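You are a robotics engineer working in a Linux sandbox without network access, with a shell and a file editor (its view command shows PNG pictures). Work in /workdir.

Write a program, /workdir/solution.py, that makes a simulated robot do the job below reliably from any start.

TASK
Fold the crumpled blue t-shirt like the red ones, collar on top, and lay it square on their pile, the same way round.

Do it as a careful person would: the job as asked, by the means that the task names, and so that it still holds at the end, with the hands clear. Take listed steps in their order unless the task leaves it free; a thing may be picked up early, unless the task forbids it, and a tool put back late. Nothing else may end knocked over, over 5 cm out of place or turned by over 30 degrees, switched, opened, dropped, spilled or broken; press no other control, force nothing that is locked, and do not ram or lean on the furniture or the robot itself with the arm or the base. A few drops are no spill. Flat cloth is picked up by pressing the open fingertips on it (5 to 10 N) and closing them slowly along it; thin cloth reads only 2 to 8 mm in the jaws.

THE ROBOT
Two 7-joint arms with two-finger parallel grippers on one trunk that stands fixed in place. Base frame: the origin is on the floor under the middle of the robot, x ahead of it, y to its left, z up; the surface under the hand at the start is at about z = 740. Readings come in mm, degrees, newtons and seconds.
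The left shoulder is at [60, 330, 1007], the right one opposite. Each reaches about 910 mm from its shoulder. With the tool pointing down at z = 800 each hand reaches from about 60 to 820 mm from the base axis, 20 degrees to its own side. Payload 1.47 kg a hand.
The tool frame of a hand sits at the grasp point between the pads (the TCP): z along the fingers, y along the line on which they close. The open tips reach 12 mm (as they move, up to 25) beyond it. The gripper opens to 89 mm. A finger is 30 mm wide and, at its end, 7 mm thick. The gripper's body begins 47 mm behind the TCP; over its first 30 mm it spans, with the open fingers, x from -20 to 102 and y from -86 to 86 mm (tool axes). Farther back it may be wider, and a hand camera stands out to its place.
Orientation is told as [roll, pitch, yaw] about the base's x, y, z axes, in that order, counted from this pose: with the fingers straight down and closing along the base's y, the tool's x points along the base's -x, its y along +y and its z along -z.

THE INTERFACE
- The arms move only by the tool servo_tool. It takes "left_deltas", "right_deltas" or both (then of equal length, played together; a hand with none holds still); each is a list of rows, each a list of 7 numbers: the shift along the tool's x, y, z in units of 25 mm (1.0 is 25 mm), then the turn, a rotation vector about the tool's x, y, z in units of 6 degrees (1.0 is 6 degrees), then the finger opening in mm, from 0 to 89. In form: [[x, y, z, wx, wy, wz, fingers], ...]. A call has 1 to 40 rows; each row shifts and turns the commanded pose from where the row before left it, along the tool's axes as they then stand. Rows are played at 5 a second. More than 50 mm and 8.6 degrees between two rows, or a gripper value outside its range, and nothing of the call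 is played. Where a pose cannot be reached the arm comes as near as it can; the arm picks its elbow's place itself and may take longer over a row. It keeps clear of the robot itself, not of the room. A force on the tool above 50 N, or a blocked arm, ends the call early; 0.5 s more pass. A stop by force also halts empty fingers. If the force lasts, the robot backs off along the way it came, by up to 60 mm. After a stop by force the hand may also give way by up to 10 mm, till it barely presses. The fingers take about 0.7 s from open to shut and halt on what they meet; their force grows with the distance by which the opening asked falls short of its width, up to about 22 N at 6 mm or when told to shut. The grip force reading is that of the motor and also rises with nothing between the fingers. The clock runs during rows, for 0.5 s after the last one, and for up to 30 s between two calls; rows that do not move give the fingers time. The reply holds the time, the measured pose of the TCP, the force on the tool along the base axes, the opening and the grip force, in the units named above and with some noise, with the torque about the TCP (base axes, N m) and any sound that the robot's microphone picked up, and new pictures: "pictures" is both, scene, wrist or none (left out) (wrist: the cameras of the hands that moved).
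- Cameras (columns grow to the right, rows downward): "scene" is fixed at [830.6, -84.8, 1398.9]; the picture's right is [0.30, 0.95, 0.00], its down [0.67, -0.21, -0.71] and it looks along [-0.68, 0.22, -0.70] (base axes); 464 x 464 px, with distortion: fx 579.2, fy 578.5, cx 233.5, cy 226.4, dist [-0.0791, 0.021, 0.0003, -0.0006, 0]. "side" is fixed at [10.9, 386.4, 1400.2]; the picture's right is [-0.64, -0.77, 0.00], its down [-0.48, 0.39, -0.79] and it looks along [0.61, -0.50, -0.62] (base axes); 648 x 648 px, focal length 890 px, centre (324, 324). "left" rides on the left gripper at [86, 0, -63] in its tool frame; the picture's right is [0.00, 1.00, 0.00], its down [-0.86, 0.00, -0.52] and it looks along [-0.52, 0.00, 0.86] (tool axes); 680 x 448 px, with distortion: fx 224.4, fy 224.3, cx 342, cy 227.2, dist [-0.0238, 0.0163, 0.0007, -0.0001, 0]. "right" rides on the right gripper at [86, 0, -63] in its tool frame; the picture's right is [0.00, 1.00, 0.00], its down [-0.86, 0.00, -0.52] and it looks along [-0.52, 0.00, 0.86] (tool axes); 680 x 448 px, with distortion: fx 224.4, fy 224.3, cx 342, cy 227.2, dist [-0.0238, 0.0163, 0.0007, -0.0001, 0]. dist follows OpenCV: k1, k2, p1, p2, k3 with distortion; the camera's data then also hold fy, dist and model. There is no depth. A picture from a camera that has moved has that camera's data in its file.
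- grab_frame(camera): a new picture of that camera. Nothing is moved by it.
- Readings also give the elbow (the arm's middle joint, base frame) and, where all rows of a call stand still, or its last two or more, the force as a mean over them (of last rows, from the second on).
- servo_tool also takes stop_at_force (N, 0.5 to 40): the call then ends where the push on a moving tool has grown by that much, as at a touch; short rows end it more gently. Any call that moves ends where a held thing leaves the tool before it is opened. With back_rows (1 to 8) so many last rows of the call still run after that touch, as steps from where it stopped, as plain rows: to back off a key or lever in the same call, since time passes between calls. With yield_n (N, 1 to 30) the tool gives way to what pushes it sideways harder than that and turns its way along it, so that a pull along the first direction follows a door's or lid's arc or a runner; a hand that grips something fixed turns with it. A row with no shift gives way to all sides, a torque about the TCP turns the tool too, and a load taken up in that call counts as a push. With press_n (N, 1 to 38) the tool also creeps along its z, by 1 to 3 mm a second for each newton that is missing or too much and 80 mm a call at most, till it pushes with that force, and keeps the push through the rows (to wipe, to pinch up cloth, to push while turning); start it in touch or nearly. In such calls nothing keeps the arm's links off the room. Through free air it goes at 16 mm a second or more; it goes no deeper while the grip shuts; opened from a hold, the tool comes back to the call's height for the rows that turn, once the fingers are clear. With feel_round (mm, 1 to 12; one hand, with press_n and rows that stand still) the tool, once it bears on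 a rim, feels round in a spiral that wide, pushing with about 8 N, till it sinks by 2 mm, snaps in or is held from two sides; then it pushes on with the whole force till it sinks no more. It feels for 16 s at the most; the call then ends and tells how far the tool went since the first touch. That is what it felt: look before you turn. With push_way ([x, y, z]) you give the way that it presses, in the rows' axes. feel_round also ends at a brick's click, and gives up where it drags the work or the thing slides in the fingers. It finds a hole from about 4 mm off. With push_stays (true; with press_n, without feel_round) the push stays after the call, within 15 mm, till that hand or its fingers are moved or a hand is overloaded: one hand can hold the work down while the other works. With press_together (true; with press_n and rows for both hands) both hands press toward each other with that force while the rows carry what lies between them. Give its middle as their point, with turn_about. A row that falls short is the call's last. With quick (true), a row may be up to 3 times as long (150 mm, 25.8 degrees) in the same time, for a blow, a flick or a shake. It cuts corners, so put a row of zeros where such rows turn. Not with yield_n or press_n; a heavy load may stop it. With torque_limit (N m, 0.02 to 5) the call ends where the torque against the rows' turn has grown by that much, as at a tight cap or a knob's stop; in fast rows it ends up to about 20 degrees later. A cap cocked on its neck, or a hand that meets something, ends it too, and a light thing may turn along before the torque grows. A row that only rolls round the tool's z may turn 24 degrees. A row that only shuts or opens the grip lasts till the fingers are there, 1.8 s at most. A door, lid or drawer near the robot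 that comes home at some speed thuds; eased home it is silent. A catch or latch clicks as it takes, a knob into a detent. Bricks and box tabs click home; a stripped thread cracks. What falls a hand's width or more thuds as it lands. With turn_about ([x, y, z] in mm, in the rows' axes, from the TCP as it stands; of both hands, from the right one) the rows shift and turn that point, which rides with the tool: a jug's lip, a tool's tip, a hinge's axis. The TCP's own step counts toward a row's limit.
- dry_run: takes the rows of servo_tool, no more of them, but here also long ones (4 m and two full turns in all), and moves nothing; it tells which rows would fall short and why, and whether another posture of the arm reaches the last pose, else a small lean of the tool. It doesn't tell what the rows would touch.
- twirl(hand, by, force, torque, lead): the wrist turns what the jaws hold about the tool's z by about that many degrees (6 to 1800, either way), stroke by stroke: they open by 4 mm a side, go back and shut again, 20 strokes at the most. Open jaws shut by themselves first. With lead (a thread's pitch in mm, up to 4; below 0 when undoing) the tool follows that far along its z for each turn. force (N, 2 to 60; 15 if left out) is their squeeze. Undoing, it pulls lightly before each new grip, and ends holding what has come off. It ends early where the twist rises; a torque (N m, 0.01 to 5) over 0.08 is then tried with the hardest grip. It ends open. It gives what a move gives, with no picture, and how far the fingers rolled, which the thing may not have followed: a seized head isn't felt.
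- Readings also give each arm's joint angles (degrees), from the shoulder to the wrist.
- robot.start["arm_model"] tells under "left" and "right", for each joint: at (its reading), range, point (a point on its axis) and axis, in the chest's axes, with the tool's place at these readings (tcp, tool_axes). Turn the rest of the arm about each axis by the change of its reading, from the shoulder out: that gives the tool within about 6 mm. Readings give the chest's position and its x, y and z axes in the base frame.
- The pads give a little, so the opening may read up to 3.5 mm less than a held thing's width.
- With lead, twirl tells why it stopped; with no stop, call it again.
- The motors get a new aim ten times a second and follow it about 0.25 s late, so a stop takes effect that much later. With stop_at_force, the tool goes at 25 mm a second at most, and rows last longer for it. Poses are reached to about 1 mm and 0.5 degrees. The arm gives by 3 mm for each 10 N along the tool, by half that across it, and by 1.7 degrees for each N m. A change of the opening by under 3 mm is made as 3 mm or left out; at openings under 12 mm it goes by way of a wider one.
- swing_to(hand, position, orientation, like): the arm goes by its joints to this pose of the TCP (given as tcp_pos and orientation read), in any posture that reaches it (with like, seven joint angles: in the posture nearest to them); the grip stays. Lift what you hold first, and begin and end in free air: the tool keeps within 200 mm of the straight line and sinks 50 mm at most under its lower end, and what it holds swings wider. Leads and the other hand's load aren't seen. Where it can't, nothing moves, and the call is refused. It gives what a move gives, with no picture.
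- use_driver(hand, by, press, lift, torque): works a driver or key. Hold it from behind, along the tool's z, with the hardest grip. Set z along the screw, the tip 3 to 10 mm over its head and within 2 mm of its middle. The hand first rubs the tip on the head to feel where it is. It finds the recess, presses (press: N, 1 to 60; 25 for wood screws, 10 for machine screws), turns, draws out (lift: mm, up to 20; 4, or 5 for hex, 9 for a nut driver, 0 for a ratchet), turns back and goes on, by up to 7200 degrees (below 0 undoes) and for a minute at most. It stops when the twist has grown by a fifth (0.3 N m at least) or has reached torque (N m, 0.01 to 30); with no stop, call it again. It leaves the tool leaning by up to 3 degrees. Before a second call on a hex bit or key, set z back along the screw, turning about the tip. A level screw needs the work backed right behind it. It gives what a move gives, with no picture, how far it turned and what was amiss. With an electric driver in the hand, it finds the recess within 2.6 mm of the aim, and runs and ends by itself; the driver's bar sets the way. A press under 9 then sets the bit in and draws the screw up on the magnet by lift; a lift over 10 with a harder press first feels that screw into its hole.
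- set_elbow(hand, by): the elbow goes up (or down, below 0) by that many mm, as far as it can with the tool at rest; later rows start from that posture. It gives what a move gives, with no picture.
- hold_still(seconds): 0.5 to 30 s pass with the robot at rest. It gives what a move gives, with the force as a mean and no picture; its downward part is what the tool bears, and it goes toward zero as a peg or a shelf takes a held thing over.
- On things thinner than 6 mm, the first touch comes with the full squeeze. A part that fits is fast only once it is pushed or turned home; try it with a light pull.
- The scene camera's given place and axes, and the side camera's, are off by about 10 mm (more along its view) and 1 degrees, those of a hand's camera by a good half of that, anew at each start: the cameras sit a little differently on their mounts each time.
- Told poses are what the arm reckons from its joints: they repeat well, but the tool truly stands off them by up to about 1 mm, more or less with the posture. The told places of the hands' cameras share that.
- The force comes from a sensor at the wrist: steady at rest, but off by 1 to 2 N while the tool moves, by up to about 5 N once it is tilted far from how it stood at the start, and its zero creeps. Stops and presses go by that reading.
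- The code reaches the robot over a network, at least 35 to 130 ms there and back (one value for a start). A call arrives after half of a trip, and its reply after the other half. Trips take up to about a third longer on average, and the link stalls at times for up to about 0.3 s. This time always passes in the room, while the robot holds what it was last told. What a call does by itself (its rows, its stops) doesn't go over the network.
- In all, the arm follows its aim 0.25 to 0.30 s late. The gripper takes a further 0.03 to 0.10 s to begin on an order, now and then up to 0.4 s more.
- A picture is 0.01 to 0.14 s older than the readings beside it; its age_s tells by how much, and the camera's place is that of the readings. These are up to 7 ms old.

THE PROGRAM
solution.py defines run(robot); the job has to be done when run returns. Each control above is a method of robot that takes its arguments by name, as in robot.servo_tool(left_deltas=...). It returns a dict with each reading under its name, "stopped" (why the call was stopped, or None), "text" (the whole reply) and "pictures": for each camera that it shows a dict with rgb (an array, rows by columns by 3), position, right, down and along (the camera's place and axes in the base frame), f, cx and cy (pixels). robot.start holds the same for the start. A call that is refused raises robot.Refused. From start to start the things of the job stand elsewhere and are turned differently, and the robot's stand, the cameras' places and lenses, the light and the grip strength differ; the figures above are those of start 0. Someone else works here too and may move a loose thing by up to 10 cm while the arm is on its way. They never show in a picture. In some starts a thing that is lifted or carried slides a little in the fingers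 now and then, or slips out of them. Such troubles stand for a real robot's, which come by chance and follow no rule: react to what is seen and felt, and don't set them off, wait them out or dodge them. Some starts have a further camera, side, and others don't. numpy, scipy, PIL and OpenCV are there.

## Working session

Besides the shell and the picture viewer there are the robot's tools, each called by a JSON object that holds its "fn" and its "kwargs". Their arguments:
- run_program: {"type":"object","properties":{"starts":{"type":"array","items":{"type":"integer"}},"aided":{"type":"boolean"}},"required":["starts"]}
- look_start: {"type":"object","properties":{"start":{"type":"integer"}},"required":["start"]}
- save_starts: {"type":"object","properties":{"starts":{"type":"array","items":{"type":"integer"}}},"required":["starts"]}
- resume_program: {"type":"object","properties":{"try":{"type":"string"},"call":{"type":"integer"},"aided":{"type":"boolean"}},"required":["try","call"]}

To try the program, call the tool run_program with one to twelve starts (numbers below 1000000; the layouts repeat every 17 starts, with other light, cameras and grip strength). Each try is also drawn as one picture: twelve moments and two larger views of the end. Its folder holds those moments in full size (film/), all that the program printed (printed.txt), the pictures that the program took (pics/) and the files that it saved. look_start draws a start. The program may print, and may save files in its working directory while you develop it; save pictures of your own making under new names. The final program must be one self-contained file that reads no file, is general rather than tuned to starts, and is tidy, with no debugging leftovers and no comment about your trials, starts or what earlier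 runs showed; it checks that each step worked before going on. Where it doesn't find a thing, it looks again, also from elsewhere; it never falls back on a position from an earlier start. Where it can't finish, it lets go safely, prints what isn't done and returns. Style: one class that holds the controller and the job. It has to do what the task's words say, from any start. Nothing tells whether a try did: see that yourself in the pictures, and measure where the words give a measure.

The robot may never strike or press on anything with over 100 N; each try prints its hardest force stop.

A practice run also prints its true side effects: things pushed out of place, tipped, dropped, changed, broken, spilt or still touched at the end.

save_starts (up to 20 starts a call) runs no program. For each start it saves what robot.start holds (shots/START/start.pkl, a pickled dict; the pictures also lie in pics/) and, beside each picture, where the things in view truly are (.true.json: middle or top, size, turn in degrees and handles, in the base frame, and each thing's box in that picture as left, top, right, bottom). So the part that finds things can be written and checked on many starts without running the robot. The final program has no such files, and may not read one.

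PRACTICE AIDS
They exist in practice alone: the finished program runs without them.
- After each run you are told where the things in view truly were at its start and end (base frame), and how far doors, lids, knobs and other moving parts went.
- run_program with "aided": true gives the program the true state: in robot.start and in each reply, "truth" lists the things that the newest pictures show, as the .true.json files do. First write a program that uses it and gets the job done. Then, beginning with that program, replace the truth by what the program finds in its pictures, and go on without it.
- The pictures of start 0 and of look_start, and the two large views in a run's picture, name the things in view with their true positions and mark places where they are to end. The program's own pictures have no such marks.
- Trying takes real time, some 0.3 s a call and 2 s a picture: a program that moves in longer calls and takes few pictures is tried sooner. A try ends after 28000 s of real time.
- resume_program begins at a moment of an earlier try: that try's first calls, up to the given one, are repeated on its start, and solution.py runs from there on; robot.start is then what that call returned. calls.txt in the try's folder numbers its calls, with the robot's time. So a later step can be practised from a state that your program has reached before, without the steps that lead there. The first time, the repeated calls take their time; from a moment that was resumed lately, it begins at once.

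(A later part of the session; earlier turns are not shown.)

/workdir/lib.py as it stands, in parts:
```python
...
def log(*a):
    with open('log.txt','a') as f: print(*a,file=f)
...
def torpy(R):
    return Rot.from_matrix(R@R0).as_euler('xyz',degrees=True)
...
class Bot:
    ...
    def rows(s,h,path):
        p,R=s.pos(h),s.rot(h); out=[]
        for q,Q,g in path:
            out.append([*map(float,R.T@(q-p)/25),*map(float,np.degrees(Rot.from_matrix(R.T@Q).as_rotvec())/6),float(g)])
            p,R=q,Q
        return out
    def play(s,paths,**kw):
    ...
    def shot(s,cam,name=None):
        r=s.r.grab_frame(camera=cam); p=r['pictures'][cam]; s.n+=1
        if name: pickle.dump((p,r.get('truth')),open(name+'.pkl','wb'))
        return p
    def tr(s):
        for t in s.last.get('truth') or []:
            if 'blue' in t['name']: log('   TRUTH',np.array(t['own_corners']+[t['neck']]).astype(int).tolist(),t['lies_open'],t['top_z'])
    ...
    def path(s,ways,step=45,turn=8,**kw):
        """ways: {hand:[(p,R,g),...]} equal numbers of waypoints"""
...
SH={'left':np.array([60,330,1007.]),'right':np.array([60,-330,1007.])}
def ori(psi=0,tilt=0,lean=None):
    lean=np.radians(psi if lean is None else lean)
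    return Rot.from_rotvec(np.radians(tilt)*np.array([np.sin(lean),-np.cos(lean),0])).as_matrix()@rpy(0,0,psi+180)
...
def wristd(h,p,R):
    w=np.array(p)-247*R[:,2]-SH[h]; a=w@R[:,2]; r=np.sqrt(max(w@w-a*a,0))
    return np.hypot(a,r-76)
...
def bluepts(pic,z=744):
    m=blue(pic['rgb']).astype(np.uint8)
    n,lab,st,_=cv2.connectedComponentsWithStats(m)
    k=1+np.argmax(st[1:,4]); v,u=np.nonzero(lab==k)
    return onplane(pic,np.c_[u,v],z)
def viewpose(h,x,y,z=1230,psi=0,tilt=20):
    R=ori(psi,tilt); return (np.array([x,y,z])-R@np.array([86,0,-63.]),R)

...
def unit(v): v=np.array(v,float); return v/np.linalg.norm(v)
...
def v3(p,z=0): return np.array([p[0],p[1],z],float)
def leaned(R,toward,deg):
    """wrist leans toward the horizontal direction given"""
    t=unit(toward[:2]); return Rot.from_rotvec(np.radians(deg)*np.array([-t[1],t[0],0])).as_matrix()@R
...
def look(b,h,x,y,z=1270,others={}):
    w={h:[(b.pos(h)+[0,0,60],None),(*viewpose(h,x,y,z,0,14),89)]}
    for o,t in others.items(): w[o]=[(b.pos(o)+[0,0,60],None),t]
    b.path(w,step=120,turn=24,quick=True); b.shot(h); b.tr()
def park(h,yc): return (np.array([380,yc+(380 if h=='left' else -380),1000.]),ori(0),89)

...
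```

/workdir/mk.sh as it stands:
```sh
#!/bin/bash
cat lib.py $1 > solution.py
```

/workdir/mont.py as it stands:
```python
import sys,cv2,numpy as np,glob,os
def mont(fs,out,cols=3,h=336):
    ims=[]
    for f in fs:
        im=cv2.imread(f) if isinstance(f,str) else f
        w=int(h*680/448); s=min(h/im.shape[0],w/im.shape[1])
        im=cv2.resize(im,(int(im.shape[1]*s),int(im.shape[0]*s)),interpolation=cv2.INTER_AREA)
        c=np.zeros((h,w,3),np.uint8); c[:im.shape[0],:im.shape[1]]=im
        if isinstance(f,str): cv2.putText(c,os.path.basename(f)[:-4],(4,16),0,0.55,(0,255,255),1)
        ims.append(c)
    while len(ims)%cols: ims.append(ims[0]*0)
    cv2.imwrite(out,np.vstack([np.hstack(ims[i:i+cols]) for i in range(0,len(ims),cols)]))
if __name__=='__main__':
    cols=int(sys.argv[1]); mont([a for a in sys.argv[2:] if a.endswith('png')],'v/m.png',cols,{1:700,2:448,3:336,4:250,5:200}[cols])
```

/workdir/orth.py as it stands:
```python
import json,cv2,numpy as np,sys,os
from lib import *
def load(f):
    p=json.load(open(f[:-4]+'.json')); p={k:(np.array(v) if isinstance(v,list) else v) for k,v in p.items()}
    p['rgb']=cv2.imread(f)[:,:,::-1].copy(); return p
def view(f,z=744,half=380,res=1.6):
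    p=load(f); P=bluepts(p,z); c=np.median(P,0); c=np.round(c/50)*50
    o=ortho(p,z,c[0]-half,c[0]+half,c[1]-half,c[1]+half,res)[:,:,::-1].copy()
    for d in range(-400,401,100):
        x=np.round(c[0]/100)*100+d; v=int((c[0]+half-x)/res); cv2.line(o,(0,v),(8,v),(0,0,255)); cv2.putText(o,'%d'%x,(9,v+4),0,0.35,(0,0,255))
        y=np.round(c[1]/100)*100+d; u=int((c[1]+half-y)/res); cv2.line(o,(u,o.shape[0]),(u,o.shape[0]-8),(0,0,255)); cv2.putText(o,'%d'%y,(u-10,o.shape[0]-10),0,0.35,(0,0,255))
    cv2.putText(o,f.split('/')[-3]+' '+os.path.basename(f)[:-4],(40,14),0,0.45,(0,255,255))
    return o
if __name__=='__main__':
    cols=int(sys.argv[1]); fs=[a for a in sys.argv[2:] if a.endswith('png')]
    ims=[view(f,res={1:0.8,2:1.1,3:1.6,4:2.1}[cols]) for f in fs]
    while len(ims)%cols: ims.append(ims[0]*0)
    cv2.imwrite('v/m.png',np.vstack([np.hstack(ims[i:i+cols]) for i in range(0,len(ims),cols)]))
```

View /workdir/v/m.png

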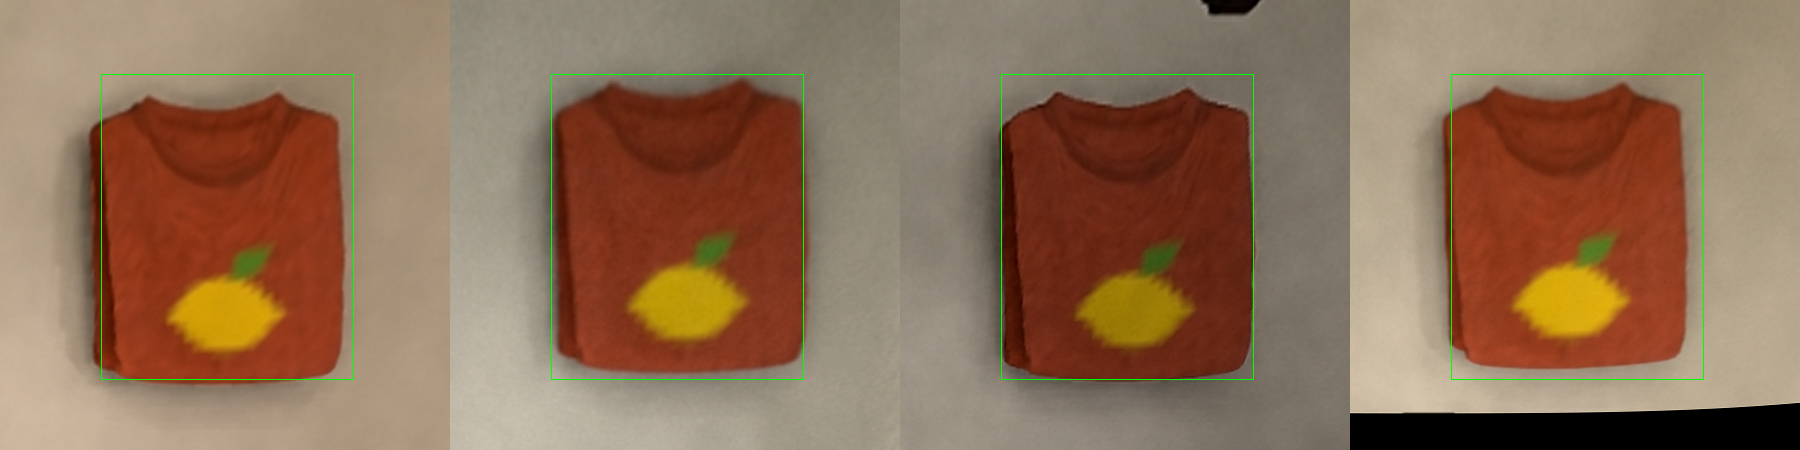

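```bash
cd /workdir; cat > t2.py <<'E'
import pickle,json,numpy as np,glob
s=pickle.load(open('shots/0/start.pkl','rb'))
print([k for k in s])
for h in('left','right'):
    m=s['arm_model'][h]
    print(h,type(m), m if not isinstance(m,dict) else {k:v for k,v in m.items()})
for k in range(17):
    T={}
    for f in glob.glob(f'shots/{k}/pics/*.true.json'):
        for t in json.load(open(f))['things']:
            T.setdefault(t['name']+str(t['centre'][2] if 'red' in t['name'] else ''),t)
    s=pickle.load(open(f'shots/{k}/start.pkl','rb'))
    print(k,{n[:12]:[int(a) for a in t['centre'][:2]] for n,t in T.items() if '750' not in n},list(s['pictures']),np.round(s['left_tcp_pos']),np.round(s['right_tcp_pos']))
E
python3 t2.py; cat runs/007_start16/log.txt | cut -c1-170
```

```text
['stopped', 'text', 'clock', 'left_tcp_pos', 'left_orientation', 'left_wrist_force', 'left_wrist_torque', 'left_gripper_width', 'left_grip_force', 'left_joint angles', 'left_elbow', 'right_tcp_pos', 'right_orientation', 'right_wrist_force', 'right_wrist_torque', 'right_gripper_width', 'right_grip_force', 'right_joint angles', 'right_elbow', 'chest position', 'chest axes', 'pictures', 'arm_model']
left <class 'dict'> {'at': [81.02, -44.17, -47.15, 127.37, -30.88, 86.6, -134.62], 'range': [[-175.0, 175.0], [-116.0, 118.0], [-175.0, 175.0], [-3.0, 181.0], [-175.0, 175.0], [-95.0, 178.0], [-175.0, 175.0]], 'point': [[60.0, 330.0, 0.0], [60.0, 330.0, 0.0], [28.1, 531.7, 210.2], [70.1, 512.4, 235.0], [341.5, 294.4, 281.4], [341.5, 294.4, 281.4], [395.1, 240.5, 184.5]], 'axis': [[0.0, 0.0, -1.0], [0.9877, 0.1561, 0.0], [0.1088, -0.6883, -0.7172], [0.5897, 0.6255, -0.5108], [-0.7021, 0.7097, 0.0586], [0.711, 0.7032, 0.0018], [-0.0017, -0.0008, 1.0]], 'slides': [False, False, False, False, False, False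, False], 'tcp': [395.4, 240.6, 34.7], 'tool_axes': [[-1.0, -0.0011, -0.0017], [-0.0011, 1.0, 0.0008], [0.0017, 0.0008, -1.0]]}
right <class 'dict'> {'at': [47.48, -17.29, -10.05, 116.38, -2.96, 80.51, -141.7], 'range': [[-175.0, 175.0], [-116.0, 118.0], [-175.0, 175.0], [-3.0, 181.0], [-175.0, 175.0], [-95.0, 178.0], [-175.0, 175.0]], 'point': [[60.0, -330.0, 0.0], [60.0, -330.0, 0.0], [1.2, -394.2, 279.8], [41.3, -364.0, 295.1], [318.6, -149.6, 316.0], [318.6, -149.6, 316.0], [378.4, -102.2, 219.2]], 'axis': [[0.0, 0.0, 1.0], [-0.7371, 0.6758, 0.0], [-0.2008, -0.219, 0.9548], [-0.6131, 0.7883, 0.0519], [0.7737, 0.6124, -0.1622], [-0.6205, 0.7842, 0.0009], [0.0016, 0.0024, -1.0]], 'slides': [False, False, False, False, False, False, False], 'tcp': [378.6, -101.9, 69.4], 'tool_axes': [[-1.0, -0.0009, -0.0016], [-0.0009, 1.0, 0.0024], [0.0016, 0.0024, -1.0]]}
0 {'blue t-shirt': [519, 114], 'folded red t': [425, -295]} ['scene', 'right', 'left', 'side'] [ 395.  241. 1042.] [ 378. -102. 1077.]
1 {'blue t-shirt': [622, 49], 'folded red t': [525, -344]} ['scene', 'right', 'left', 'side'] [ 420.  196. 1037.] [ 439. -148. 1059.]
2 {'blue t-shirt': [490, -12], 'folded red t': [375, -345]} ['scene', 'right', 'left', 'side'] [ 358.  159. 1100.] [ 368. -134. 1081.]
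3 {'blue t-shirt': [608, -337]} ['scene', 'right', 'left', 'side'] [462. -33. 975.] [ 349. -403. 1101.]
4 {'blue t-shirt': [516, 24], 'folded red t': [425, -395]} ['scene', 'right', 'left', 'side'] [ 437.  154. 1023.] [ 424. -186. 1037.]
5 {'blue t-shirt': [405, 157], 'folded red t': [425, -245]} ['scene', 'right', 'left', 'side'] [ 386.  321. 1051.] [ 383.  -82. 1096.]
6 {'blue t-shirt': [509, 73], 'folded red t': [425, -345]} ['scene', 'right', 'left', 'side'] [ 355.  166. 1090.] [ 440. -144. 1029.]
7 {'blue t-shirt': [545, 34], 'folded red t': [475, -394]} ['scene', 'right', 'left', 'side'] [ 350.  175. 1100.] [ 430. -172. 1056.]
8 {'blue t-shirt': [571, 84], 'folded red t': [475, -245]} ['scene', 'right', 'left', 'side'] [ 458.  284. 1025.] [ 382.  -87. 1061.]
9 {'blue t-shirt': [572, 182], 'folded red t': [525, -145]} ['scene', 'right', 'left', 'side'] [ 471.  391. 1009.] [ 463.   16. 1034.]
10 {'blue t-shirt': [544, 131], 'folded red t': [425, -295]} ['scene', 'right', 'left', 'side'] [ 379.  265. 1074.] [454. -87. 996.]
11 {'blue t-shirt': [597, -15], 'folded red t': [575, -394]} ['scene', 'right', 'left', 'side'] [ 412.  211. 1071.] [ 428. -176. 1073.]
12 {'blue t-shirt': [579, 14], 'folded red t': [475, -394]} ['scene', 'right', 'left', 'side'] [ 429.  172. 1050.] [ 500. -284. 1015.]
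13 {'blue t-shirt': [513, 89], 'folded red t': [425, -245]} ['scene', 'right', 'left', 'side'] [ 456.  404. 1073.] [ 461.  -41. 1028.]
14 {'blue t-shirt': [604, -123], 'folded red t': [525, -444]} ['scene', 'right', 'left', 'side'] [ 382.   90. 1058.] [ 384. -258. 1096.]
15 {'blue t-shirt': [468, 123], 'folded red t': [375, -295]} ['scene', 'right', 'left', 'side'] [ 400.  234. 1042.] [ 451. -102. 1015.]
16 {'blue t-shirt': [457, -44], 'folded red t': [375, -395]} ['scene', 'right', 'left', 'side'] [ 428.  174. 1052.] [ 432. -165. 1041.]
1 t=61.1 real=1 l 465,170,1110 o0,22,180 F0,-0,0 w88.5| r 382,-404,1004 o0,0,-180 F-0,0,-0 w88.5| 
2 t=62.8 real=3 l 700,137,781 o0,0,-180 F0,-0,1 w44.4| r 383,-404,1004 o0,0,-180 F-0,-0,0 w88.5| 
3 t=65.7 real=16 l 700,115,767 o-0,0,180 F-0,-0,3 w3.6| r 383,-403,1004 o0,0,-180 F-0,-0,-0 w88.5| 
4 t=68.5 real=31 l 698,28,776 o0,2,180 F-0,0,1 w3.6| r 383,-403,1004 o0,0,-180 F-0,-0,-0 w88.5| 
5 t=70.3 real=40 l 696,-38,837 o0,10,180 F0,0,0 w43.5| r 383,-403,1004 o0,0,-180 F-0,0,0 w88.5| 
6 t=72.2 real=44 l 419,188,780 o-0,0,180 F-1,-1,-0 w43.5| r 383,-404,1004 o0,0,-180 F-1,-1,-0 w88.5| 
7 t=75.0 real=60 l 420,167,768 o0,-0,-180 F0,-0,1 w3.3| r 383,-404,1004 o0,0,-180 F-0,-0,-0 w88.5| 
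8 t=78.0 real=77 l 419,-67,776 o-0,0,180 F0,-0,0 w3.3| r 383,-404,1004 o0,0,-180 F-0,-1,-0 w88.5| 
9 t=79.9 real=87 l 420,-130,835 o0,0,-180 F0,0,-0 w44.4| r 383,-403,1004 o0,0,-180 F-0,-0,0 w88.5| 
10 t=81.8 real=90 l 381,354,1002 o0,0,180 F0,0,1 w88.5| r 383,-403,1004 o0,0,-180 F0,0,-0 w88.5| 
11 t=84.4 real=97 l 381,354,1001 o-0,-0,180 F0,-0,0 w88.5| r 701,-166,781 o0,0,180 F1,-0,0 w43.5| 
12 t=91.8 real=142 l 380,354,1001 o-0,-0,180 F0,-0,0 w88.5| r 700,-142,768 o0,0,180 F-1,-0,2 w3.3| 
13 t=94.5 real=159 l 380,354,1001 o-0,-0,180 F0,-0,0 w88.5| r 699,-59,777 o0,-0,180 F-0,-0,1 w2.7| 
14 t=96.3 real=170 l 380,354,1001 o-0,-0,180 F0,-0,0 w88.5| r 698,7,836 o-0,6,180 F-0,-0,0 w44.1| 
15 t=98.1 real=176 l 380,354,1001 o-0,0,180 F0,0,0 w88.5| r 420,-186,781 o-0,0,-180 F-0,0,0 w44.1| 
16 t=100.9 real=197 l 380,354,1001 o-0,-0,180 F0,-0,0 w88.5| r 422,-163,769 o0,-0,180 F-0,-1,5 w4.8| 
17 t=103.5 real=215 l 380,354,1001 o-0,-0,180 F0,-0,-0 w88.5| r 418,-81,781 o0,-0,180 F0,-1,1 w4.8| 
18 t=105.5 real=229 l 380,354,1001 o-0,-0,180 F0,-0,-0 w88.5| r 419,-15,834 o0,0,-180 F0,-0,-0 w44.1| 
19 t=107.7 real=231 l 380,354,1001 o-0,-0,180 F-0,-0,-0 w88.5| r 453,-25,1187 o-0,14,-180 F0,-1,0 w88.8| 
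   TRUTH [[708, 9, 754], [706, -46, 764], [388, -72, 757], [431, -61, 756], [314, -48, 742]] 0.49 775.0
```

```bash
cd /workdir; cat >> lib.py <<'E'

def pose(h,p,ht,psi,toward=None,deg=0,lim=630):
    R0_=ori(psi) if not deg else leaned(ori(psi),toward,deg)
    for t in range(0,70,2):
        R=leaned(R0_,SH[h][:2]-np.array(p[:2]),t)
        q=v3(p,740+ht+15*abs(R[2,0]))-24.5*R[:,2]
        if wristd(h,q,R)<lim: break
    return q,R
def scoop2(b,G,w=44,htip=3,up=70):
    """G: {hand:(edge,out,depth,psi,toward,deg)}"""
    A={};rows={}
    for h,(edge,out,depth,psi,tw,deg) in G.items():
        edge=np.array(edge,float); out=unit(out); c0=edge-out*(depth-w/2); d=v3(-out*w/2)
        q0,R=pose(h,c0,htip,psi,tw,deg); q0[2]+=w/4*abs(R[2,1])
        A[h]=[(q0+[0,0,up],R,w),(q0+[0,0,25],R,w)]
        rows[h]=[(q0+[0,0,8],R,w),(q0,R,w),(q0,R,w)]+[(q0+d*min(1,(k+1)/4),R,w*max(0,1-k/4)) for k in range(5)]+[(q0+d,R,0)]
    b.path(A,step=100,turn=22,quick=True)
    b.play(rows,pictures='wrist')
def dry(b,h,q,R):
    r=b.r.dry_run(**{h+'_deltas':b.rows(h,[(np.array(q,float),R,0)])}); log('dry',h,np.round(q),np.round(torpy(R)),r['text'][:200].replace(chr(10),' '))
E
cat > e7.py <<'E'
HS=(('left',1),('right',-1))
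def run(robot):
    b=Bot(robot); yc=-25
    b.path({'right':[((520,-150,950),ori(-80),44)],'left':[((520,150,950),ori(80),44)]},step=100,turn=22,quick=True)
    for p in((287,-395),(287,-345),(287,-295)):
        dry(b,'right',*pose('right',p,50,-90))
    E={'left':np.array([740,48.]),'right':np.array([744,-70.])}
    scoop2(b,{h:(E[h],[1,0],26,85*sg,[0,sg],8) for h,sg in HS})
    D=354; ax=unit([-1,-.07])
    P=lambda h,sg,s,ht,g=0:(*pose(h,E[h]+ax*(26+s),ht,85*sg,[0,sg],8),g)
    b.path({h:[P(h,sg,50,60),P(h,sg,D/2,130)] for h,sg in HS},step=35,pictures='both')
    b.path({h:[P(h,sg,D-70,80),P(h,sg,D,24)] for h,sg in HS},step=35,pictures='wrist')
    b.path({h:[P(h,sg,D+10,22,30),P(h,sg,D+15,22,30),P(h,sg,D+45,24,30),P(h,sg,D+60,80,44)] for h,sg in HS},step=30,pictures='wrist')
    look(b,'right',450,yc,1270,{'left':park('left',yc)})
    Q=bluepts(b.last['pictures']['right'] if 'right' in b.last['pictures'] else b.shot('right'),755)
    far=Q[Q[:,0]>Q[:,0].max()-40]; e=np.array([np.percentile(Q[:,0],99.5),(far[:,1].min()+far[:,1].max())/2]); log('edge',e)
    h='right'
    scoop2(b,{h:(e,[1,0],30,-90,None,0)},w=56)
    g=e-[30,0]
    b.path({h:[pose(h,g-[30,0],80,-90),pose(h,g-[120,0],230,-90),pose(h,g-[120,0],300,-90)]},step=35,pictures='both'); b.tr()
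    pc=np.array([375,-395.])
    b.path({h:[pose(h,pc+[125,0],300,-90)]},step=35,pictures='both')
    b.path({h:[pose(h,pc+[100,0],240,-90),pose(h,pc+[0,0],150,-90),pose(h,pc+[-114+30,0],52,-90)]},step=30,pictures='both')
    P=lambda s,ht,g:(*pose(h,pc+[-114+30-s,0],ht,-90),g)
    b.path({h:[P(5,52,30),P(12,52,50),P(20,60,60),P(20,140,60)]},step=30,pictures='both')
    look(b,'right',400,-395,1200)
E
./mk.sh e7.py
```

```text
(no output)
```

{"fn": "resume_program", "kwargs": {"try": "007_start16", "call": 38, "aided": true}}

```text
start 16: the program ran to its end; ended at 148 s after 20 calls; force stops 0; side effects: none; picture: runs/008_start16/film.png
truly, at the start (base frame, mm): blue t-shirt middle [457.0, -44.0, 766.0], its own corners (two of the hem, then the upper outer ends) [[474.0, -53.0, 741.0], [450.0, 9.0, 741.0], [434.0, 48.0, 745.0], [510.0, -128.0, 741.0]], the middle of its top edge [476.0, 69.0, 741.0], 24% lying open; folded red t-shirt middle [375.0, -395.0, 771.0], turned -89.0 degrees; folded red t-shirt middle [385.0, -390.0, 750.0], turned -91.0 degrees
truly, at the end (base frame, mm): blue t-shirt middle [509.0, -27.0, 749.0], its own corners (two of the hem, then the upper outer ends) [[703.0, 9.0, 749.0], [703.0, -44.0, 765.0], [388.0, -72.0, 757.0], [431.0, -61.0, 756.0]], the middle of its top edge [314.0, -48.0, 742.0], 50% lying open; folded red t-shirt middle [372.0, -408.0, 771.0], turned -75.0 degrees; folded red t-shirt middle [388.0, -393.0, 750.0], turned -83.0 degrees
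```

```bash
cd /workdir; cut -c1-260 runs/008_start16/log.txt; ls runs/008_start16/pics/*.png | xargs -n1 basename | tr '\n' ' '
```

```text
1 t=110.2 real=2 l 521,150,952 o0,-0,-100 F0,-0,0 w44.4| r 520,-151,951 o-0,0,100 F-0,0,0 w44.1| 
dry right [ 287. -395.  814.] [ 0.  0. 90.] every row is in reach
dry right [ 287. -345.  814.] [ 0.  0. 90.] every row is in reach
dry right [ 287. -295.  814.] [ 0.  0. 90.] every row is in reach
2 t=112.8 real=7 l 734,53,796 o5,-9,-95 F0,-0,-0 w44.4| r 739,-73,796 o-4,-9,96 F-0,-1,-0 w44.1| 
3 t=121.2 real=46 l 712,52,771 o5,-9,-96 F-0,-0,3 w1.5| r 716,-74,770 o-5,-9,96 F-0,-0,1 w0.0| 
4 t=124.2 real=55 l 540,37,896 o0,-8,-95 F0,0,-0 w0.0| r 542,-88,895 o-1,-8,95 F0,-0,0 w0.0| 
5 t=126.3 real=60 l 361,26,790 o1,-8,-95 F0,-0,-0 w0.0| r 364,-101,792 o-0,-8,95 F0,-0,1 w0.0| 
6 t=128.3 real=70 l 301,20,846 o1,-8,-95 F-0,-0,0 w44.1| r 305,-105,846 o-1,-8,95 F0,-0,0 w44.1| 
7 t=130.1 real=71 l 379,355,1000 o0,-0,-180 F0,-0,0 w88.5| r 383,-24,1188 o0,14,-180 F-0,-0,0 w88.5| 
   TRUTH [[707, 9, 754], [704, -43, 764], [388, -72, 757], [431, -61, 756], [314, -48, 742]] 0.49 775.0
edge [726.39173777 -12.99218129]
10 t=132.3 real=75 l 379,355,1000 o0,-0,-180 F-0,-0,0 w88.5| r 721,-14,796 o-7,-4,90 F0,-0,0 w55.5| 
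11 t=135.7 real=93 l 379,355,1000 o0,-0,-180 F-0,-0,0 w88.5| r 693,-15,769 o-7,-3,90 F-0,-1,1 w0.0| 
12 t=138.5 real=101 l 379,355,1000 o-0,-0,-180 F-0,-0,0 w88.5| r 576,-13,1065 o-0,-0,90 F-0,-0,0 w0.0| 
   TRUTH [[703, 9, 749], [703, -44, 765], [388, -72, 757], [431, -61, 756], [314, -48, 742]] 0.5 775.0
13 t=141.6 real=105 l 379,355,1000 o0,-0,-180 F-0,-0,-0 w88.5| r 499,-395,1065 o0,0,90 F0,0,0 w0.0| 
14 t=144.8 real=109 l 379,355,1000 o0,-0,-180 F0,-0,-0 w88.5| r 291,-394,817 o0,0,90 F-0,-1,0 w0.0| 
15 t=146.7 real=112 l 379,355,1000 o0,-0,-180 F0,-0,0 w88.5| r 270,-395,904 o-0,0,90 F-0,-0,-0 w60.3| 
16 t=148.3 real=114 l 379,355,1000 o0,-0,-180 F-0,-0,-0 w88.5| r 333,-397,1119 o-0,14,-180 F-0,-0,1 w88.8| 
   TRUTH [[703, 9, 749], [703, -44, 765], [388, -72, 757], [431, -61, 756], [314, -48, 742]] 0.5 775.0
055_right.png 062_left.png 062_right.png 064_left.png 064_right.png 064_scene.png 065_left.png 065_right.png 066_left.png 066_right.png 068_right.png 069_right.png 072_right.png 073_right.png 073_scene.png 074_right.png 074_scene.png 075_right.png 075_scene.png 076_right.png 076_scene.png 078_right.png 
```

View /workdir/runs/008_start16/film.png

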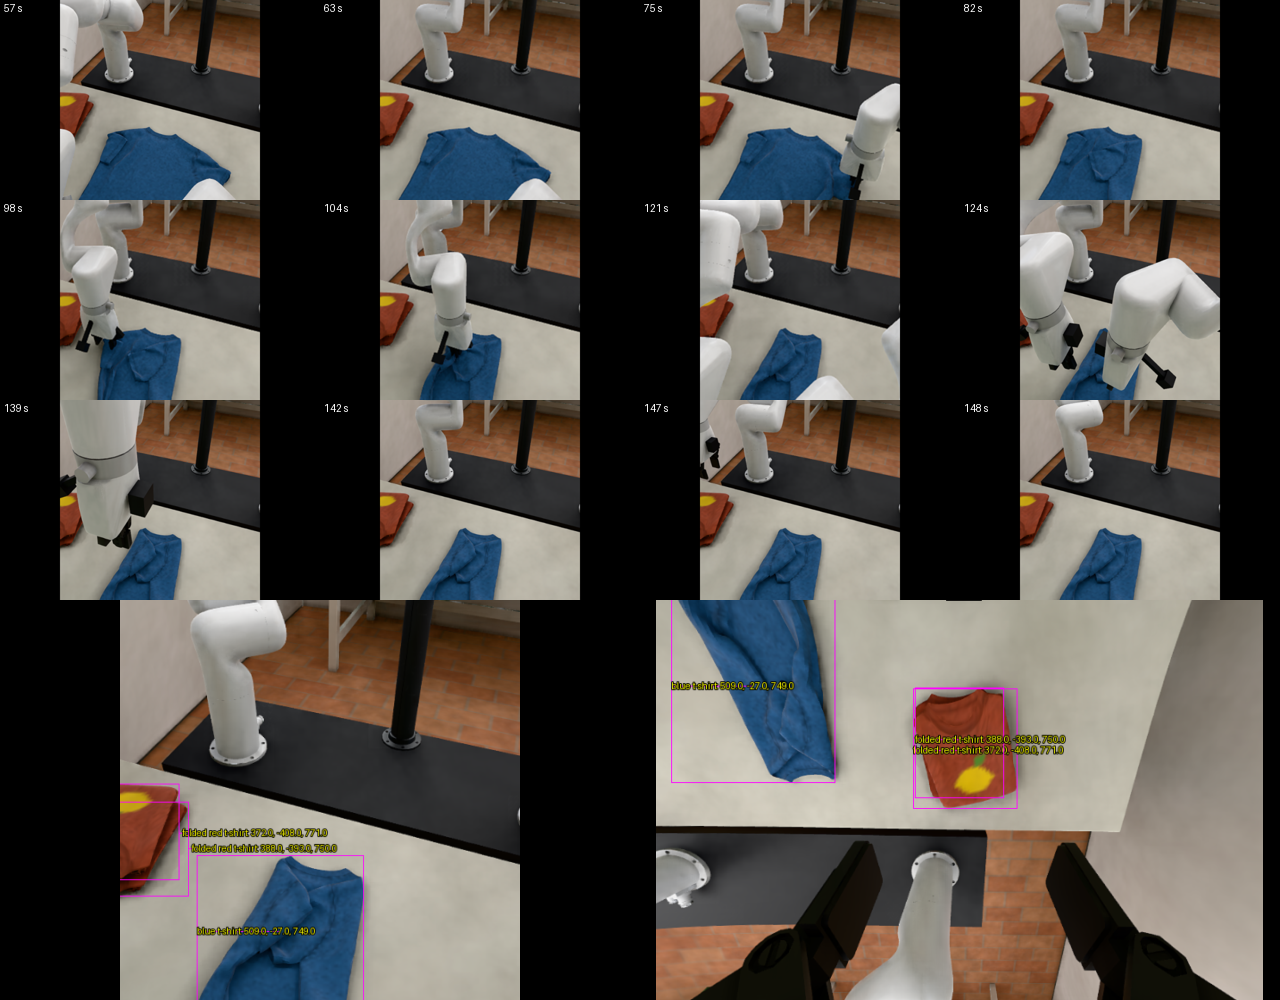

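```bash
cd /workdir; P=runs/008_start16/pics; python3 mont.py 2 $P/062_left.png $P/062_right.png $P/072_right.png $P/069_right.png
```

```text
(no output)
```

View /workdir/v/m.png

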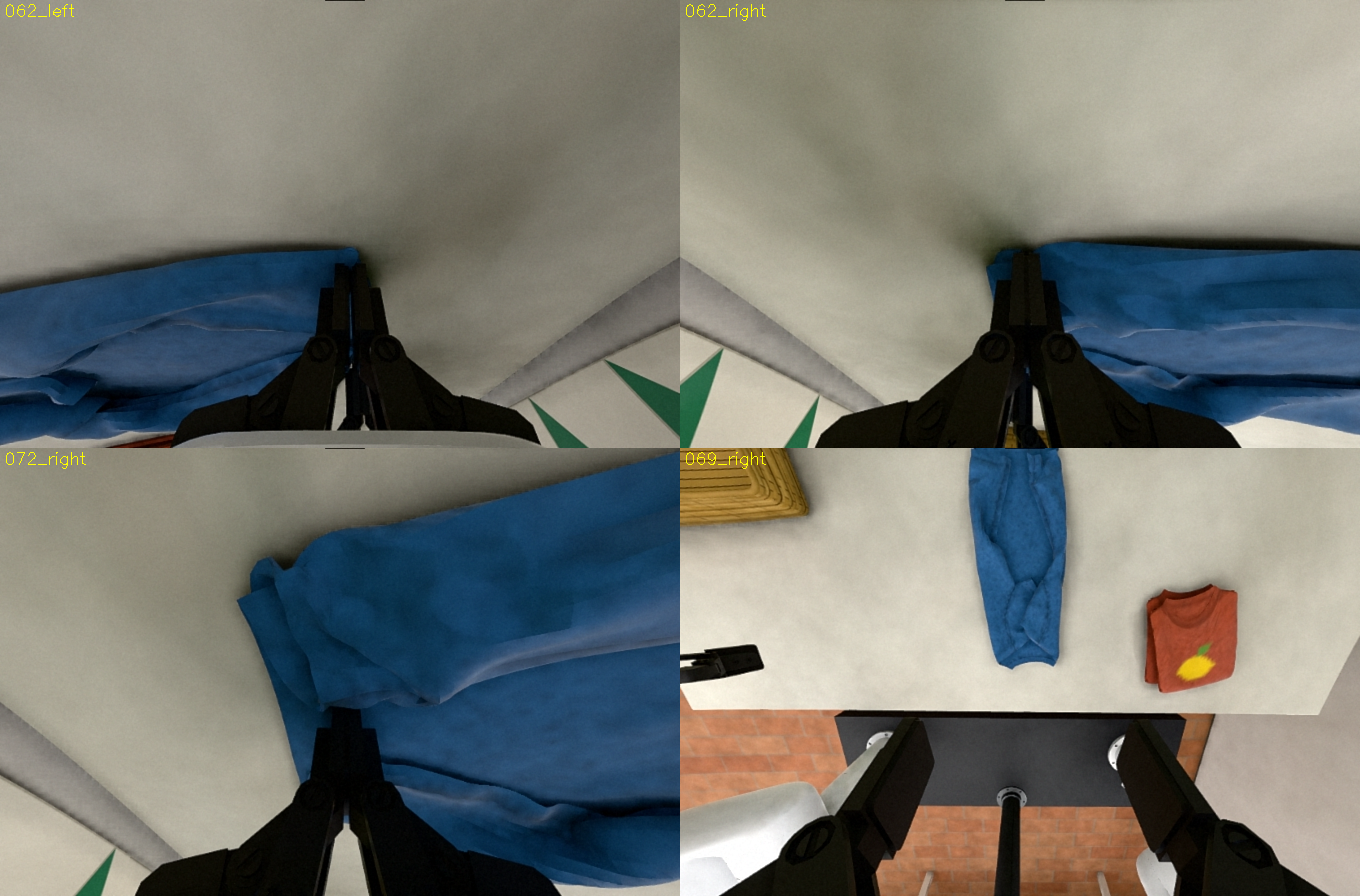

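```bash
cd /workdir; cat > e7.py <<'E'
HS=(('left',1),('right',-1))
def run(robot):
    b=Bot(robot); yc=-25
    b.path({'right':[((420,-170,950),ori(-70),44)],'left':[((420,150,950),ori(70),44)]},step=100,turn=22,quick=True)
    E={'left':np.array([310,14.]),'right':np.array([315,-94.])}
    ax=unit([1,.06])
    scoop2(b,{h:(E[h],-ax,28,3+85*sg,[0,sg],10) for h,sg in HS},htip=1)
    if min(b.last[h+'_gripper_width'] for h,_ in HS)<2: return
    D=390
    P=lambda h,sg,s,ht,g=0:(*pose(h,E[h]+ax*(26+s),ht,3+85*sg,[0,sg],10),g)
    b.path({h:[P(h,sg,50,60),P(h,sg,D/2,140)] for h,sg in HS},step=35,pictures='both')
    b.path({h:[P(h,sg,D-70,80),P(h,sg,D,20)] for h,sg in HS},step=35,pictures='wrist')
    b.path({h:[P(h,sg,D+10,20,30),P(h,sg,D+15,20,30),P(h,sg,D+35,22,30),P(h,sg,D+50,80,44)] for h,sg in HS},step=30,pictures='wrist')
    look(b,'right',620,yc,1270,{'left':park('left',yc)})
    Q=bluepts(b.shot('right'),755)
    far=Q[Q[:,0]<Q[:,0].min()+40]; e=np.array([np.percentile(Q[:,0],.5),(far[:,1].min()+far[:,1].max())/2]); log('edge',e)
    h='right'
    scoop2(b,{h:(e,[-1,0],30,-90,None,0)},w=56,htip=2)
    if b.last[h+'_gripper_width']<2: return
    g=e+[30,0]
    b.path({h:[pose(h,g+[20,0],80,-90),pose(h,g+[100,0],230,-90),pose(h,g+[100,0],300,-90)]},step=35,pictures='both'); b.tr()
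    pc=np.array([372,-408.])
    b.path({h:[pose(h,pc+[125,0],300,-90)],'left':[(*viewpose('left',330,0,1000,-60,50),89)]},step=35,pictures='both')
    b.path({h:[pose(h,pc+[100,0],240,-90),pose(h,pc+[0,0],150,-90),pose(h,pc+[-114+30,0],52,-90)]},step=30,pictures='both');b.shot('left')
    P=lambda s,ht,g:(*pose(h,pc+[-114+30-s,0],ht,-90),g)
    b.path({h:[P(5,52,30),P(12,52,50),P(20,60,60),P(20,140,60)]},step=30,pictures='both');b.shot('left')
    look(b,'right',400,-395,1200)
E
./mk.sh e7.py
```

```text
(no output)
```

{"fn": "resume_program", "kwargs": {"try": "007_start16", "call": 38, "aided": true}}

```text
start 16: the program ran to its end; ended at 148 s after 19 calls; force stops 0; side effects: none; picture: runs/009_start16/film.png
truly, at the start (base frame, mm): blue t-shirt middle [457.0, -44.0, 766.0], its own corners (two of the hem, then the upper outer ends) [[474.0, -53.0, 741.0], [450.0, 9.0, 741.0], [434.0, 48.0, 745.0], [510.0, -128.0, 741.0]], the middle of its top edge [476.0, 69.0, 741.0], 24% lying open; folded red t-shirt middle [375.0, -395.0, 771.0], turned -89.0 degrees; folded red t-shirt middle [385.0, -390.0, 750.0], turned -91.0 degrees
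truly, at the end (base frame, mm): blue t-shirt middle [376.0, -419.0, 797.0], its own corners (two of the hem, then the upper outer ends) [[457.0, -383.0, 783.0], [446.0, -448.0, 783.0], [442.0, -504.0, 741.0], [375.0, -448.0, 797.0]], the middle of its top edge [471.0, -402.0, 803.0], 25% lying open; folded red t-shirt middle [372.0, -408.0, 771.0], turned -75.0 degrees; folded red t-shirt middle [388.0, -393.0, 750.0], turned -83.0 degrees
```

```bash
cd /workdir; cut -c1-220 runs/009_start16/log.txt; ls runs/009_start16/pics/*.png | xargs -n1 basename | tr '\n' ' '
```

```text
1 t=110.3 real=2 l 421,150,950 o0,-0,-110 F0,-0,-0 w44.4| r 419,-170,952 o-0,0,110 F-0,-0,0 w44.1| 
2 t=111.7 real=5 l 315,19,793 o0,-10,-92 F0,-0,0 w44.4| r 321,-98,793 o-1,-10,98 F0,-1,0 w44.1| 
3 t=115.1 real=31 l 340,20,770 o1,-10,-92 F-1,-0,6 w3.6| r 344,-96,770 o-2,-10,98 F-0,-1,5 w4.8| 
4 t=117.4 real=53 l 530,31,904 o0,-10,-92 F-0,-1,0 w3.3| r 536,-86,904 o-1,-10,98 F0,0,0 w3.9| 
5 t=119.6 real=73 l 724,45,787 o2,-11,-92 F-0,-1,0 w3.3| r 730,-74,787 o-1,-10,98 F0,-0,1 w3.9| 
6 t=121.4 real=88 l 770,47,848 o12,-14,-94 F-0,-0,0 w44.1| r 775,-72,846 o-14,-12,101 F-0,-1,0 w44.1| 
7 t=124.4 real=91 l 380,356,1000 o-0,0,180 F0,-0,-0 w88.8| r 552,-25,1191 o-0,14,180 F0,-1,1 w88.8| 
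   TRUTH [[734, 15, 748], [738, -44, 754], [691, -54, 760], [645, -53, 759], [758, -22, 749]] 0.27 783.0
edge [562.95200466 -28.78333084]
10 t=126.6 real=97 l 380,356,1000 o-0,0,180 F-0,-0,0 w88.8| r 562,-29,789 o1,0,90 F0,-0,0 w56.1| 
11 t=134.3 real=172 l 380,356,1000 o-0,0,180 F-0,-0,0 w88.8| r 594,-27,770 o-0,-0,90 F-2,-1,7 w7.2| 
12 t=137.1 real=195 l 381,356,1000 o-0,0,180 F-0,-0,0 w88.8| r 688,-31,1061 o-12,-6,91 F-0,-0,-1 w6.9| 
   TRUTH [[695, 10, 817], [671, -60, 815], [694, -98, 825], [690, -50, 948], [766, -21, 870]] 0.12 1059.0
13 t=140.4 real=218 l 328,6,895 o-0,50,120 F-0,-0,0 w88.8| r 497,-408,1063 o-0,-0,90 F0,-0,-0 w6.3| 
14 t=143.6 real=245 l 328,6,895 o0,50,120 F0,-1,0 w88.8| r 290,-408,817 o-0,0,90 F1,-0,2 w6.9| 
16 t=145.6 real=262 l 328,6,895 o0,50,120 F0,-0,0 w88.8| r 268,-407,905 o0,0,90 F0,-0,1 w59.7| 
18 t=147.5 real=267 l 328,6,895 o0,50,120 F0,-0,0 w88.8| r 333,-396,1117 o0,14,-180 F-0,-0,0 w88.8| 
   TRUTH [[457, -383, 783], [446, -448, 783], [442, -504, 741], [375, -448, 797], [471, -402, 803]] 0.25 828.0
056_right.png 059_left.png 059_right.png 061_left.png 061_right.png 061_scene.png 062_left.png 062_right.png 063_left.png 063_right.png 066_right.png 067_right.png 069_right.png 071_right.png 071_scene.png 072_left.png 072_right.png 072_scene.png 073_right.png 073_scene.png 074_left.png 075_right.png 075_scene.png 076_left.png 078_right.png 
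```

```bash
cd /workdir; P=runs/009_start16/pics; python3 mont.py 3 $P/059_left.png $P/061_left.png $P/067_right.png $P/069_right.png $P/071_right.png $P/072_left.png $P/074_left.png $P/076_left.png $P/078_right.png
```

```text
(no output)
```

View /workdir/v/m.png

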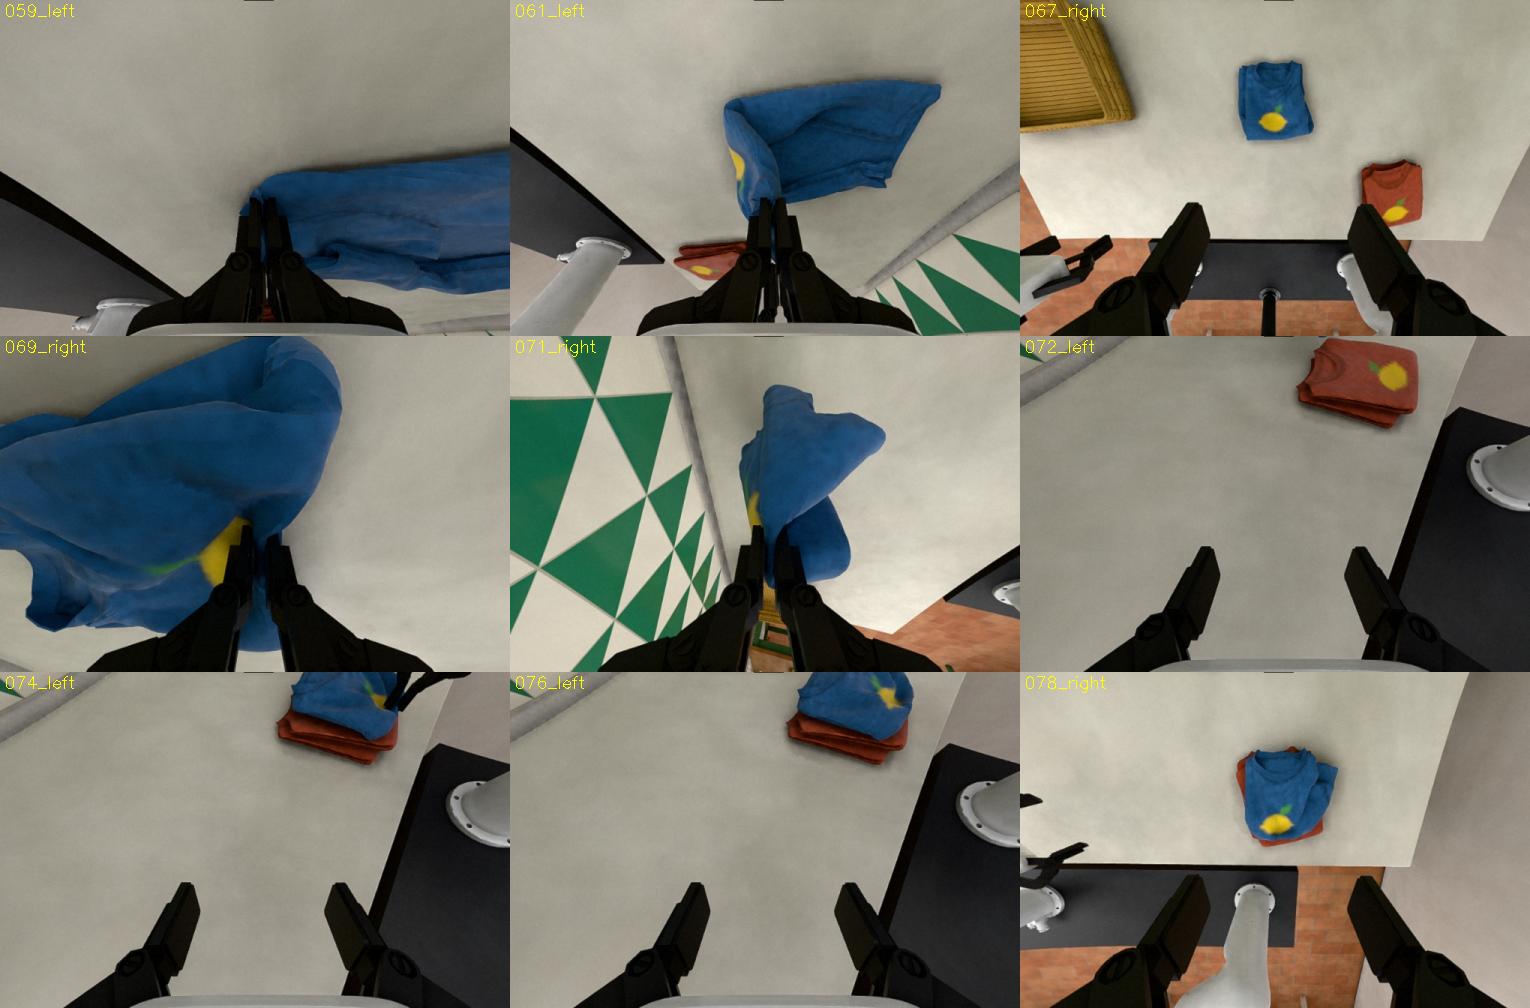

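```bash
cd /workdir; sed -n 40,50p runs/009_start16/calls.txt; python3 orth.py 1 runs/009_start16/pics/067_right.png; cat > e8.py <<'E'
HS=(('left',1),('right',-1))
def run(robot):
    b=Bot(robot); yc=-25
    Q=bluepts(b.shot('right'),752)
    far=Q[Q[:,0]<Q[:,0].min()+50]; e=np.array([np.percentile(Q[:,0],1),(far[:,1].min()+far[:,1].max())/2]); log('edge',e)
    b.path({'right':[((520,-170,950),ori(-70),56)],'left':[((520,150,950),ori(70),56)]},step=100,turn=22,quick=True)
    U=66
    scoop2(b,{h:(e+[0,sg*U],[-1,0],28,88*sg,[0,sg],10) for h,sg in HS},w=52,htip=2)
    if min(b.last[h+'_gripper_width'] for h,_ in HS)<2: return
    P=lambda h,sg,c,ht,g=0:(*pose(h,c+[0,sg*U],ht,88*sg,[0,sg],10),g)
    g=e+[28,0]
    b.path({h:[P(h,sg,g+[15,0],70),P(h,sg,g+[90,0],200),P(h,sg,g+[110,0],290)] for h,sg in HS},step=35,pictures='both'); b.tr()
    pc=np.array([380,-400.])
    b.path({h:[P(h,sg,pc+[135,0],290)] for h,sg in HS},step=35,pictures='both'); b.tr()
    b.path({h:[P(h,sg,pc+[100,0],240),P(h,sg,pc+[0,0],150),P(h,sg,pc+[-114+28,0],52)] for h,sg in HS},step=30,pictures='both')
    b.path({h:[P(h,sg,pc+[-114+28-s,0],ht,g) for s,ht,g in((5,52,30),(12,52,50),(20,60,60),(20,140,60))] for h,sg in HS},step=30,pictures='both')
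    look(b,'right',400,-395,1200,{'left':park('left',yc)})
E
./mk.sh e8.py
```

```text
40 111.7 s servo_tool
41 115.1 s servo_tool
42 117.4 s servo_tool
43 119.6 s servo_tool
44 121.4 s servo_tool
45 124.4 s servo_tool
46 124.5 s grab_frame
47 124.6 s grab_frame
48 126.6 s servo_tool
49 134.3 s servo_tool
50 137.1 s servo_tool
```

View /workdir/v/m.png

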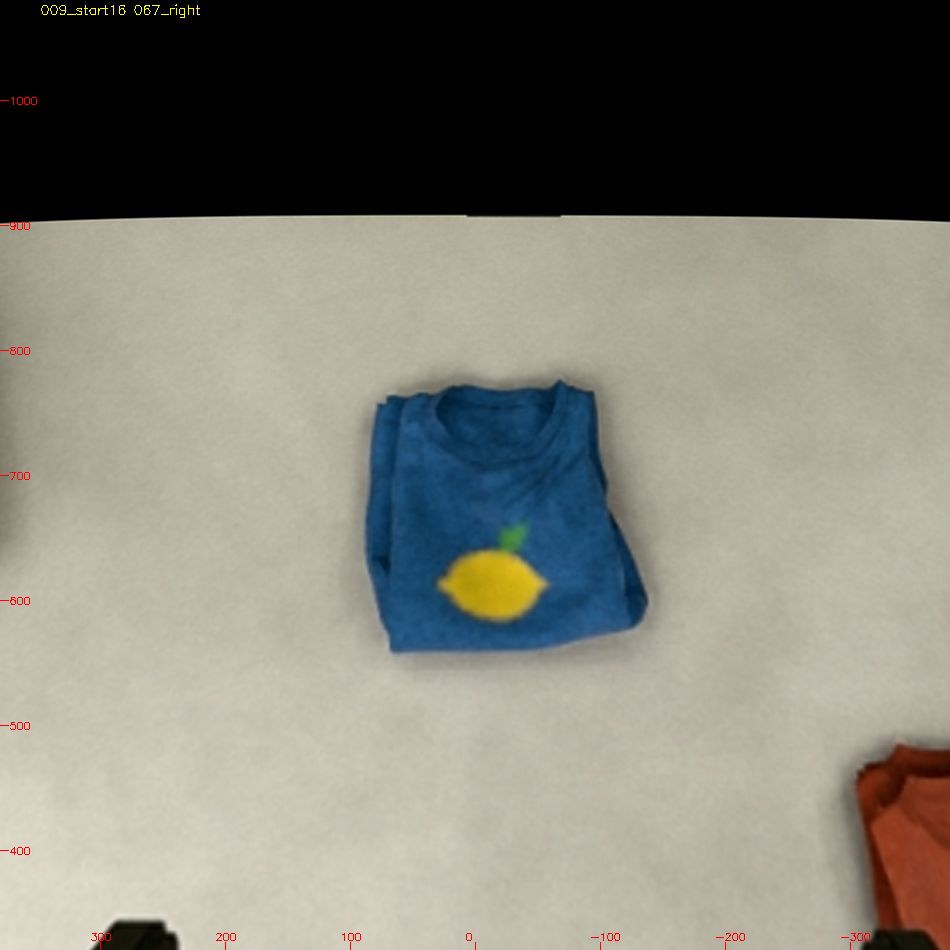

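{"fn": "resume_program", "kwargs": {"try": "009_start16", "call": 47, "aided": true}}

```text
start 16: the program ran to its end; ended at 152 s after 10 calls; force stops 0; side effects: none; picture: runs/010_start16/film.png
truly, at the start (base frame, mm): blue t-shirt middle [457.0, -44.0, 766.0], its own corners (two of the hem, then the upper outer ends) [[474.0, -53.0, 741.0], [450.0, 9.0, 741.0], [434.0, 48.0, 745.0], [510.0, -128.0, 741.0]], the middle of its top edge [476.0, 69.0, 741.0], 24% lying open; folded red t-shirt middle [375.0, -395.0, 771.0], turned -89.0 degrees; folded red t-shirt middle [385.0, -390.0, 750.0], turned -91.0 degrees
truly, at the end (base frame, mm): blue t-shirt middle [369.0, -397.0, 794.0], its own corners (two of the hem, then the upper outer ends) [[475.0, -314.0, 790.0], [472.0, -468.0, 791.0], [418.0, -465.0, 812.0], [383.0, -434.0, 796.0]], the middle of its top edge [466.0, -385.0, 791.0], 29% lying open; folded red t-shirt middle [372.0, -408.0, 771.0], turned -75.0 degrees; folded red t-shirt middle [388.0, -393.0, 750.0], turned -83.0 degrees
```

```bash
cd /workdir; cut -c1-220 runs/010_start16/log.txt; ls runs/010_start16/pics/*.png | xargs -n1 basename | tr '\n' ' '
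```

```text
edge [564.71796871 -27.84233557]
2 t=127.0 real=3 l 520,152,951 o0,-0,-110 F-0,-0,-0 w56.1| r 520,-168,950 o-0,-0,110 F0,-1,-0 w56.1| 
3 t=129.0 real=11 l 567,41,793 o0,-10,-92 F-0,-0,0 w51.9| r 566,-100,793 o-0,-10,92 F0,-0,0 w51.9| 
4 t=136.4 real=104 l 594,41,774 o1,-10,-92 F-0,-1,9 w8.1| r 595,-97,776 o-1,-10,92 F-2,-1,10 w8.7| 
5 t=139.2 real=133 l 698,45,1051 o10,-14,-94 F0,-1,-0 w7.5| r 701,-101,1050 o-8,-13,93 F0,-0,-0 w7.2| 
   TRUTH [[710, 48, 838], [726, -80, 831], [730, -83, 903], [714, -55, 936], [721, -9, 855]] 0.1 1052.0
6 t=143.0 real=165 l 512,-321,1058 o18,-30,-98 F0,-2,-0 w7.5| r 516,-470,1058 o0,-10,92 F-0,0,1 w7.2| 
   TRUTH [[529, -338, 841], [530, -464, 831], [541, -455, 908], [526, -428, 953], [518, -377, 871]] 0.1 1066.0
7 t=146.4 real=196 l 296,-330,819 o1,-10,-92 F1,-1,2 w7.5| r 297,-472,820 o-1,-10,92 F2,0,4 w8.1| 
8 t=149.0 real=216 l 271,-332,905 o0,-10,-92 F-0,-0,0 w60.0| r 273,-470,905 o-0,-10,92 F-0,-0,0 w59.7| 
9 t=152.1 real=219 l 382,355,1002 o0,-0,180 F-0,-0,0 w88.8| r 332,-395,1118 o0,14,180 F-0,-1,0 w88.8| 
   TRUTH [[475, -314, 790], [472, -468, 791], [418, -465, 812], [383, -434, 796], [466, -385, 791]] 0.29 824.0
068_right.png 069_right.png 073_left.png 073_right.png 075_left.png 075_right.png 075_scene.png 076_left.png 076_right.png 076_scene.png 077_left.png 077_right.png 077_scene.png 078_left.png 078_right.png 078_scene.png 080_right.png 
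```

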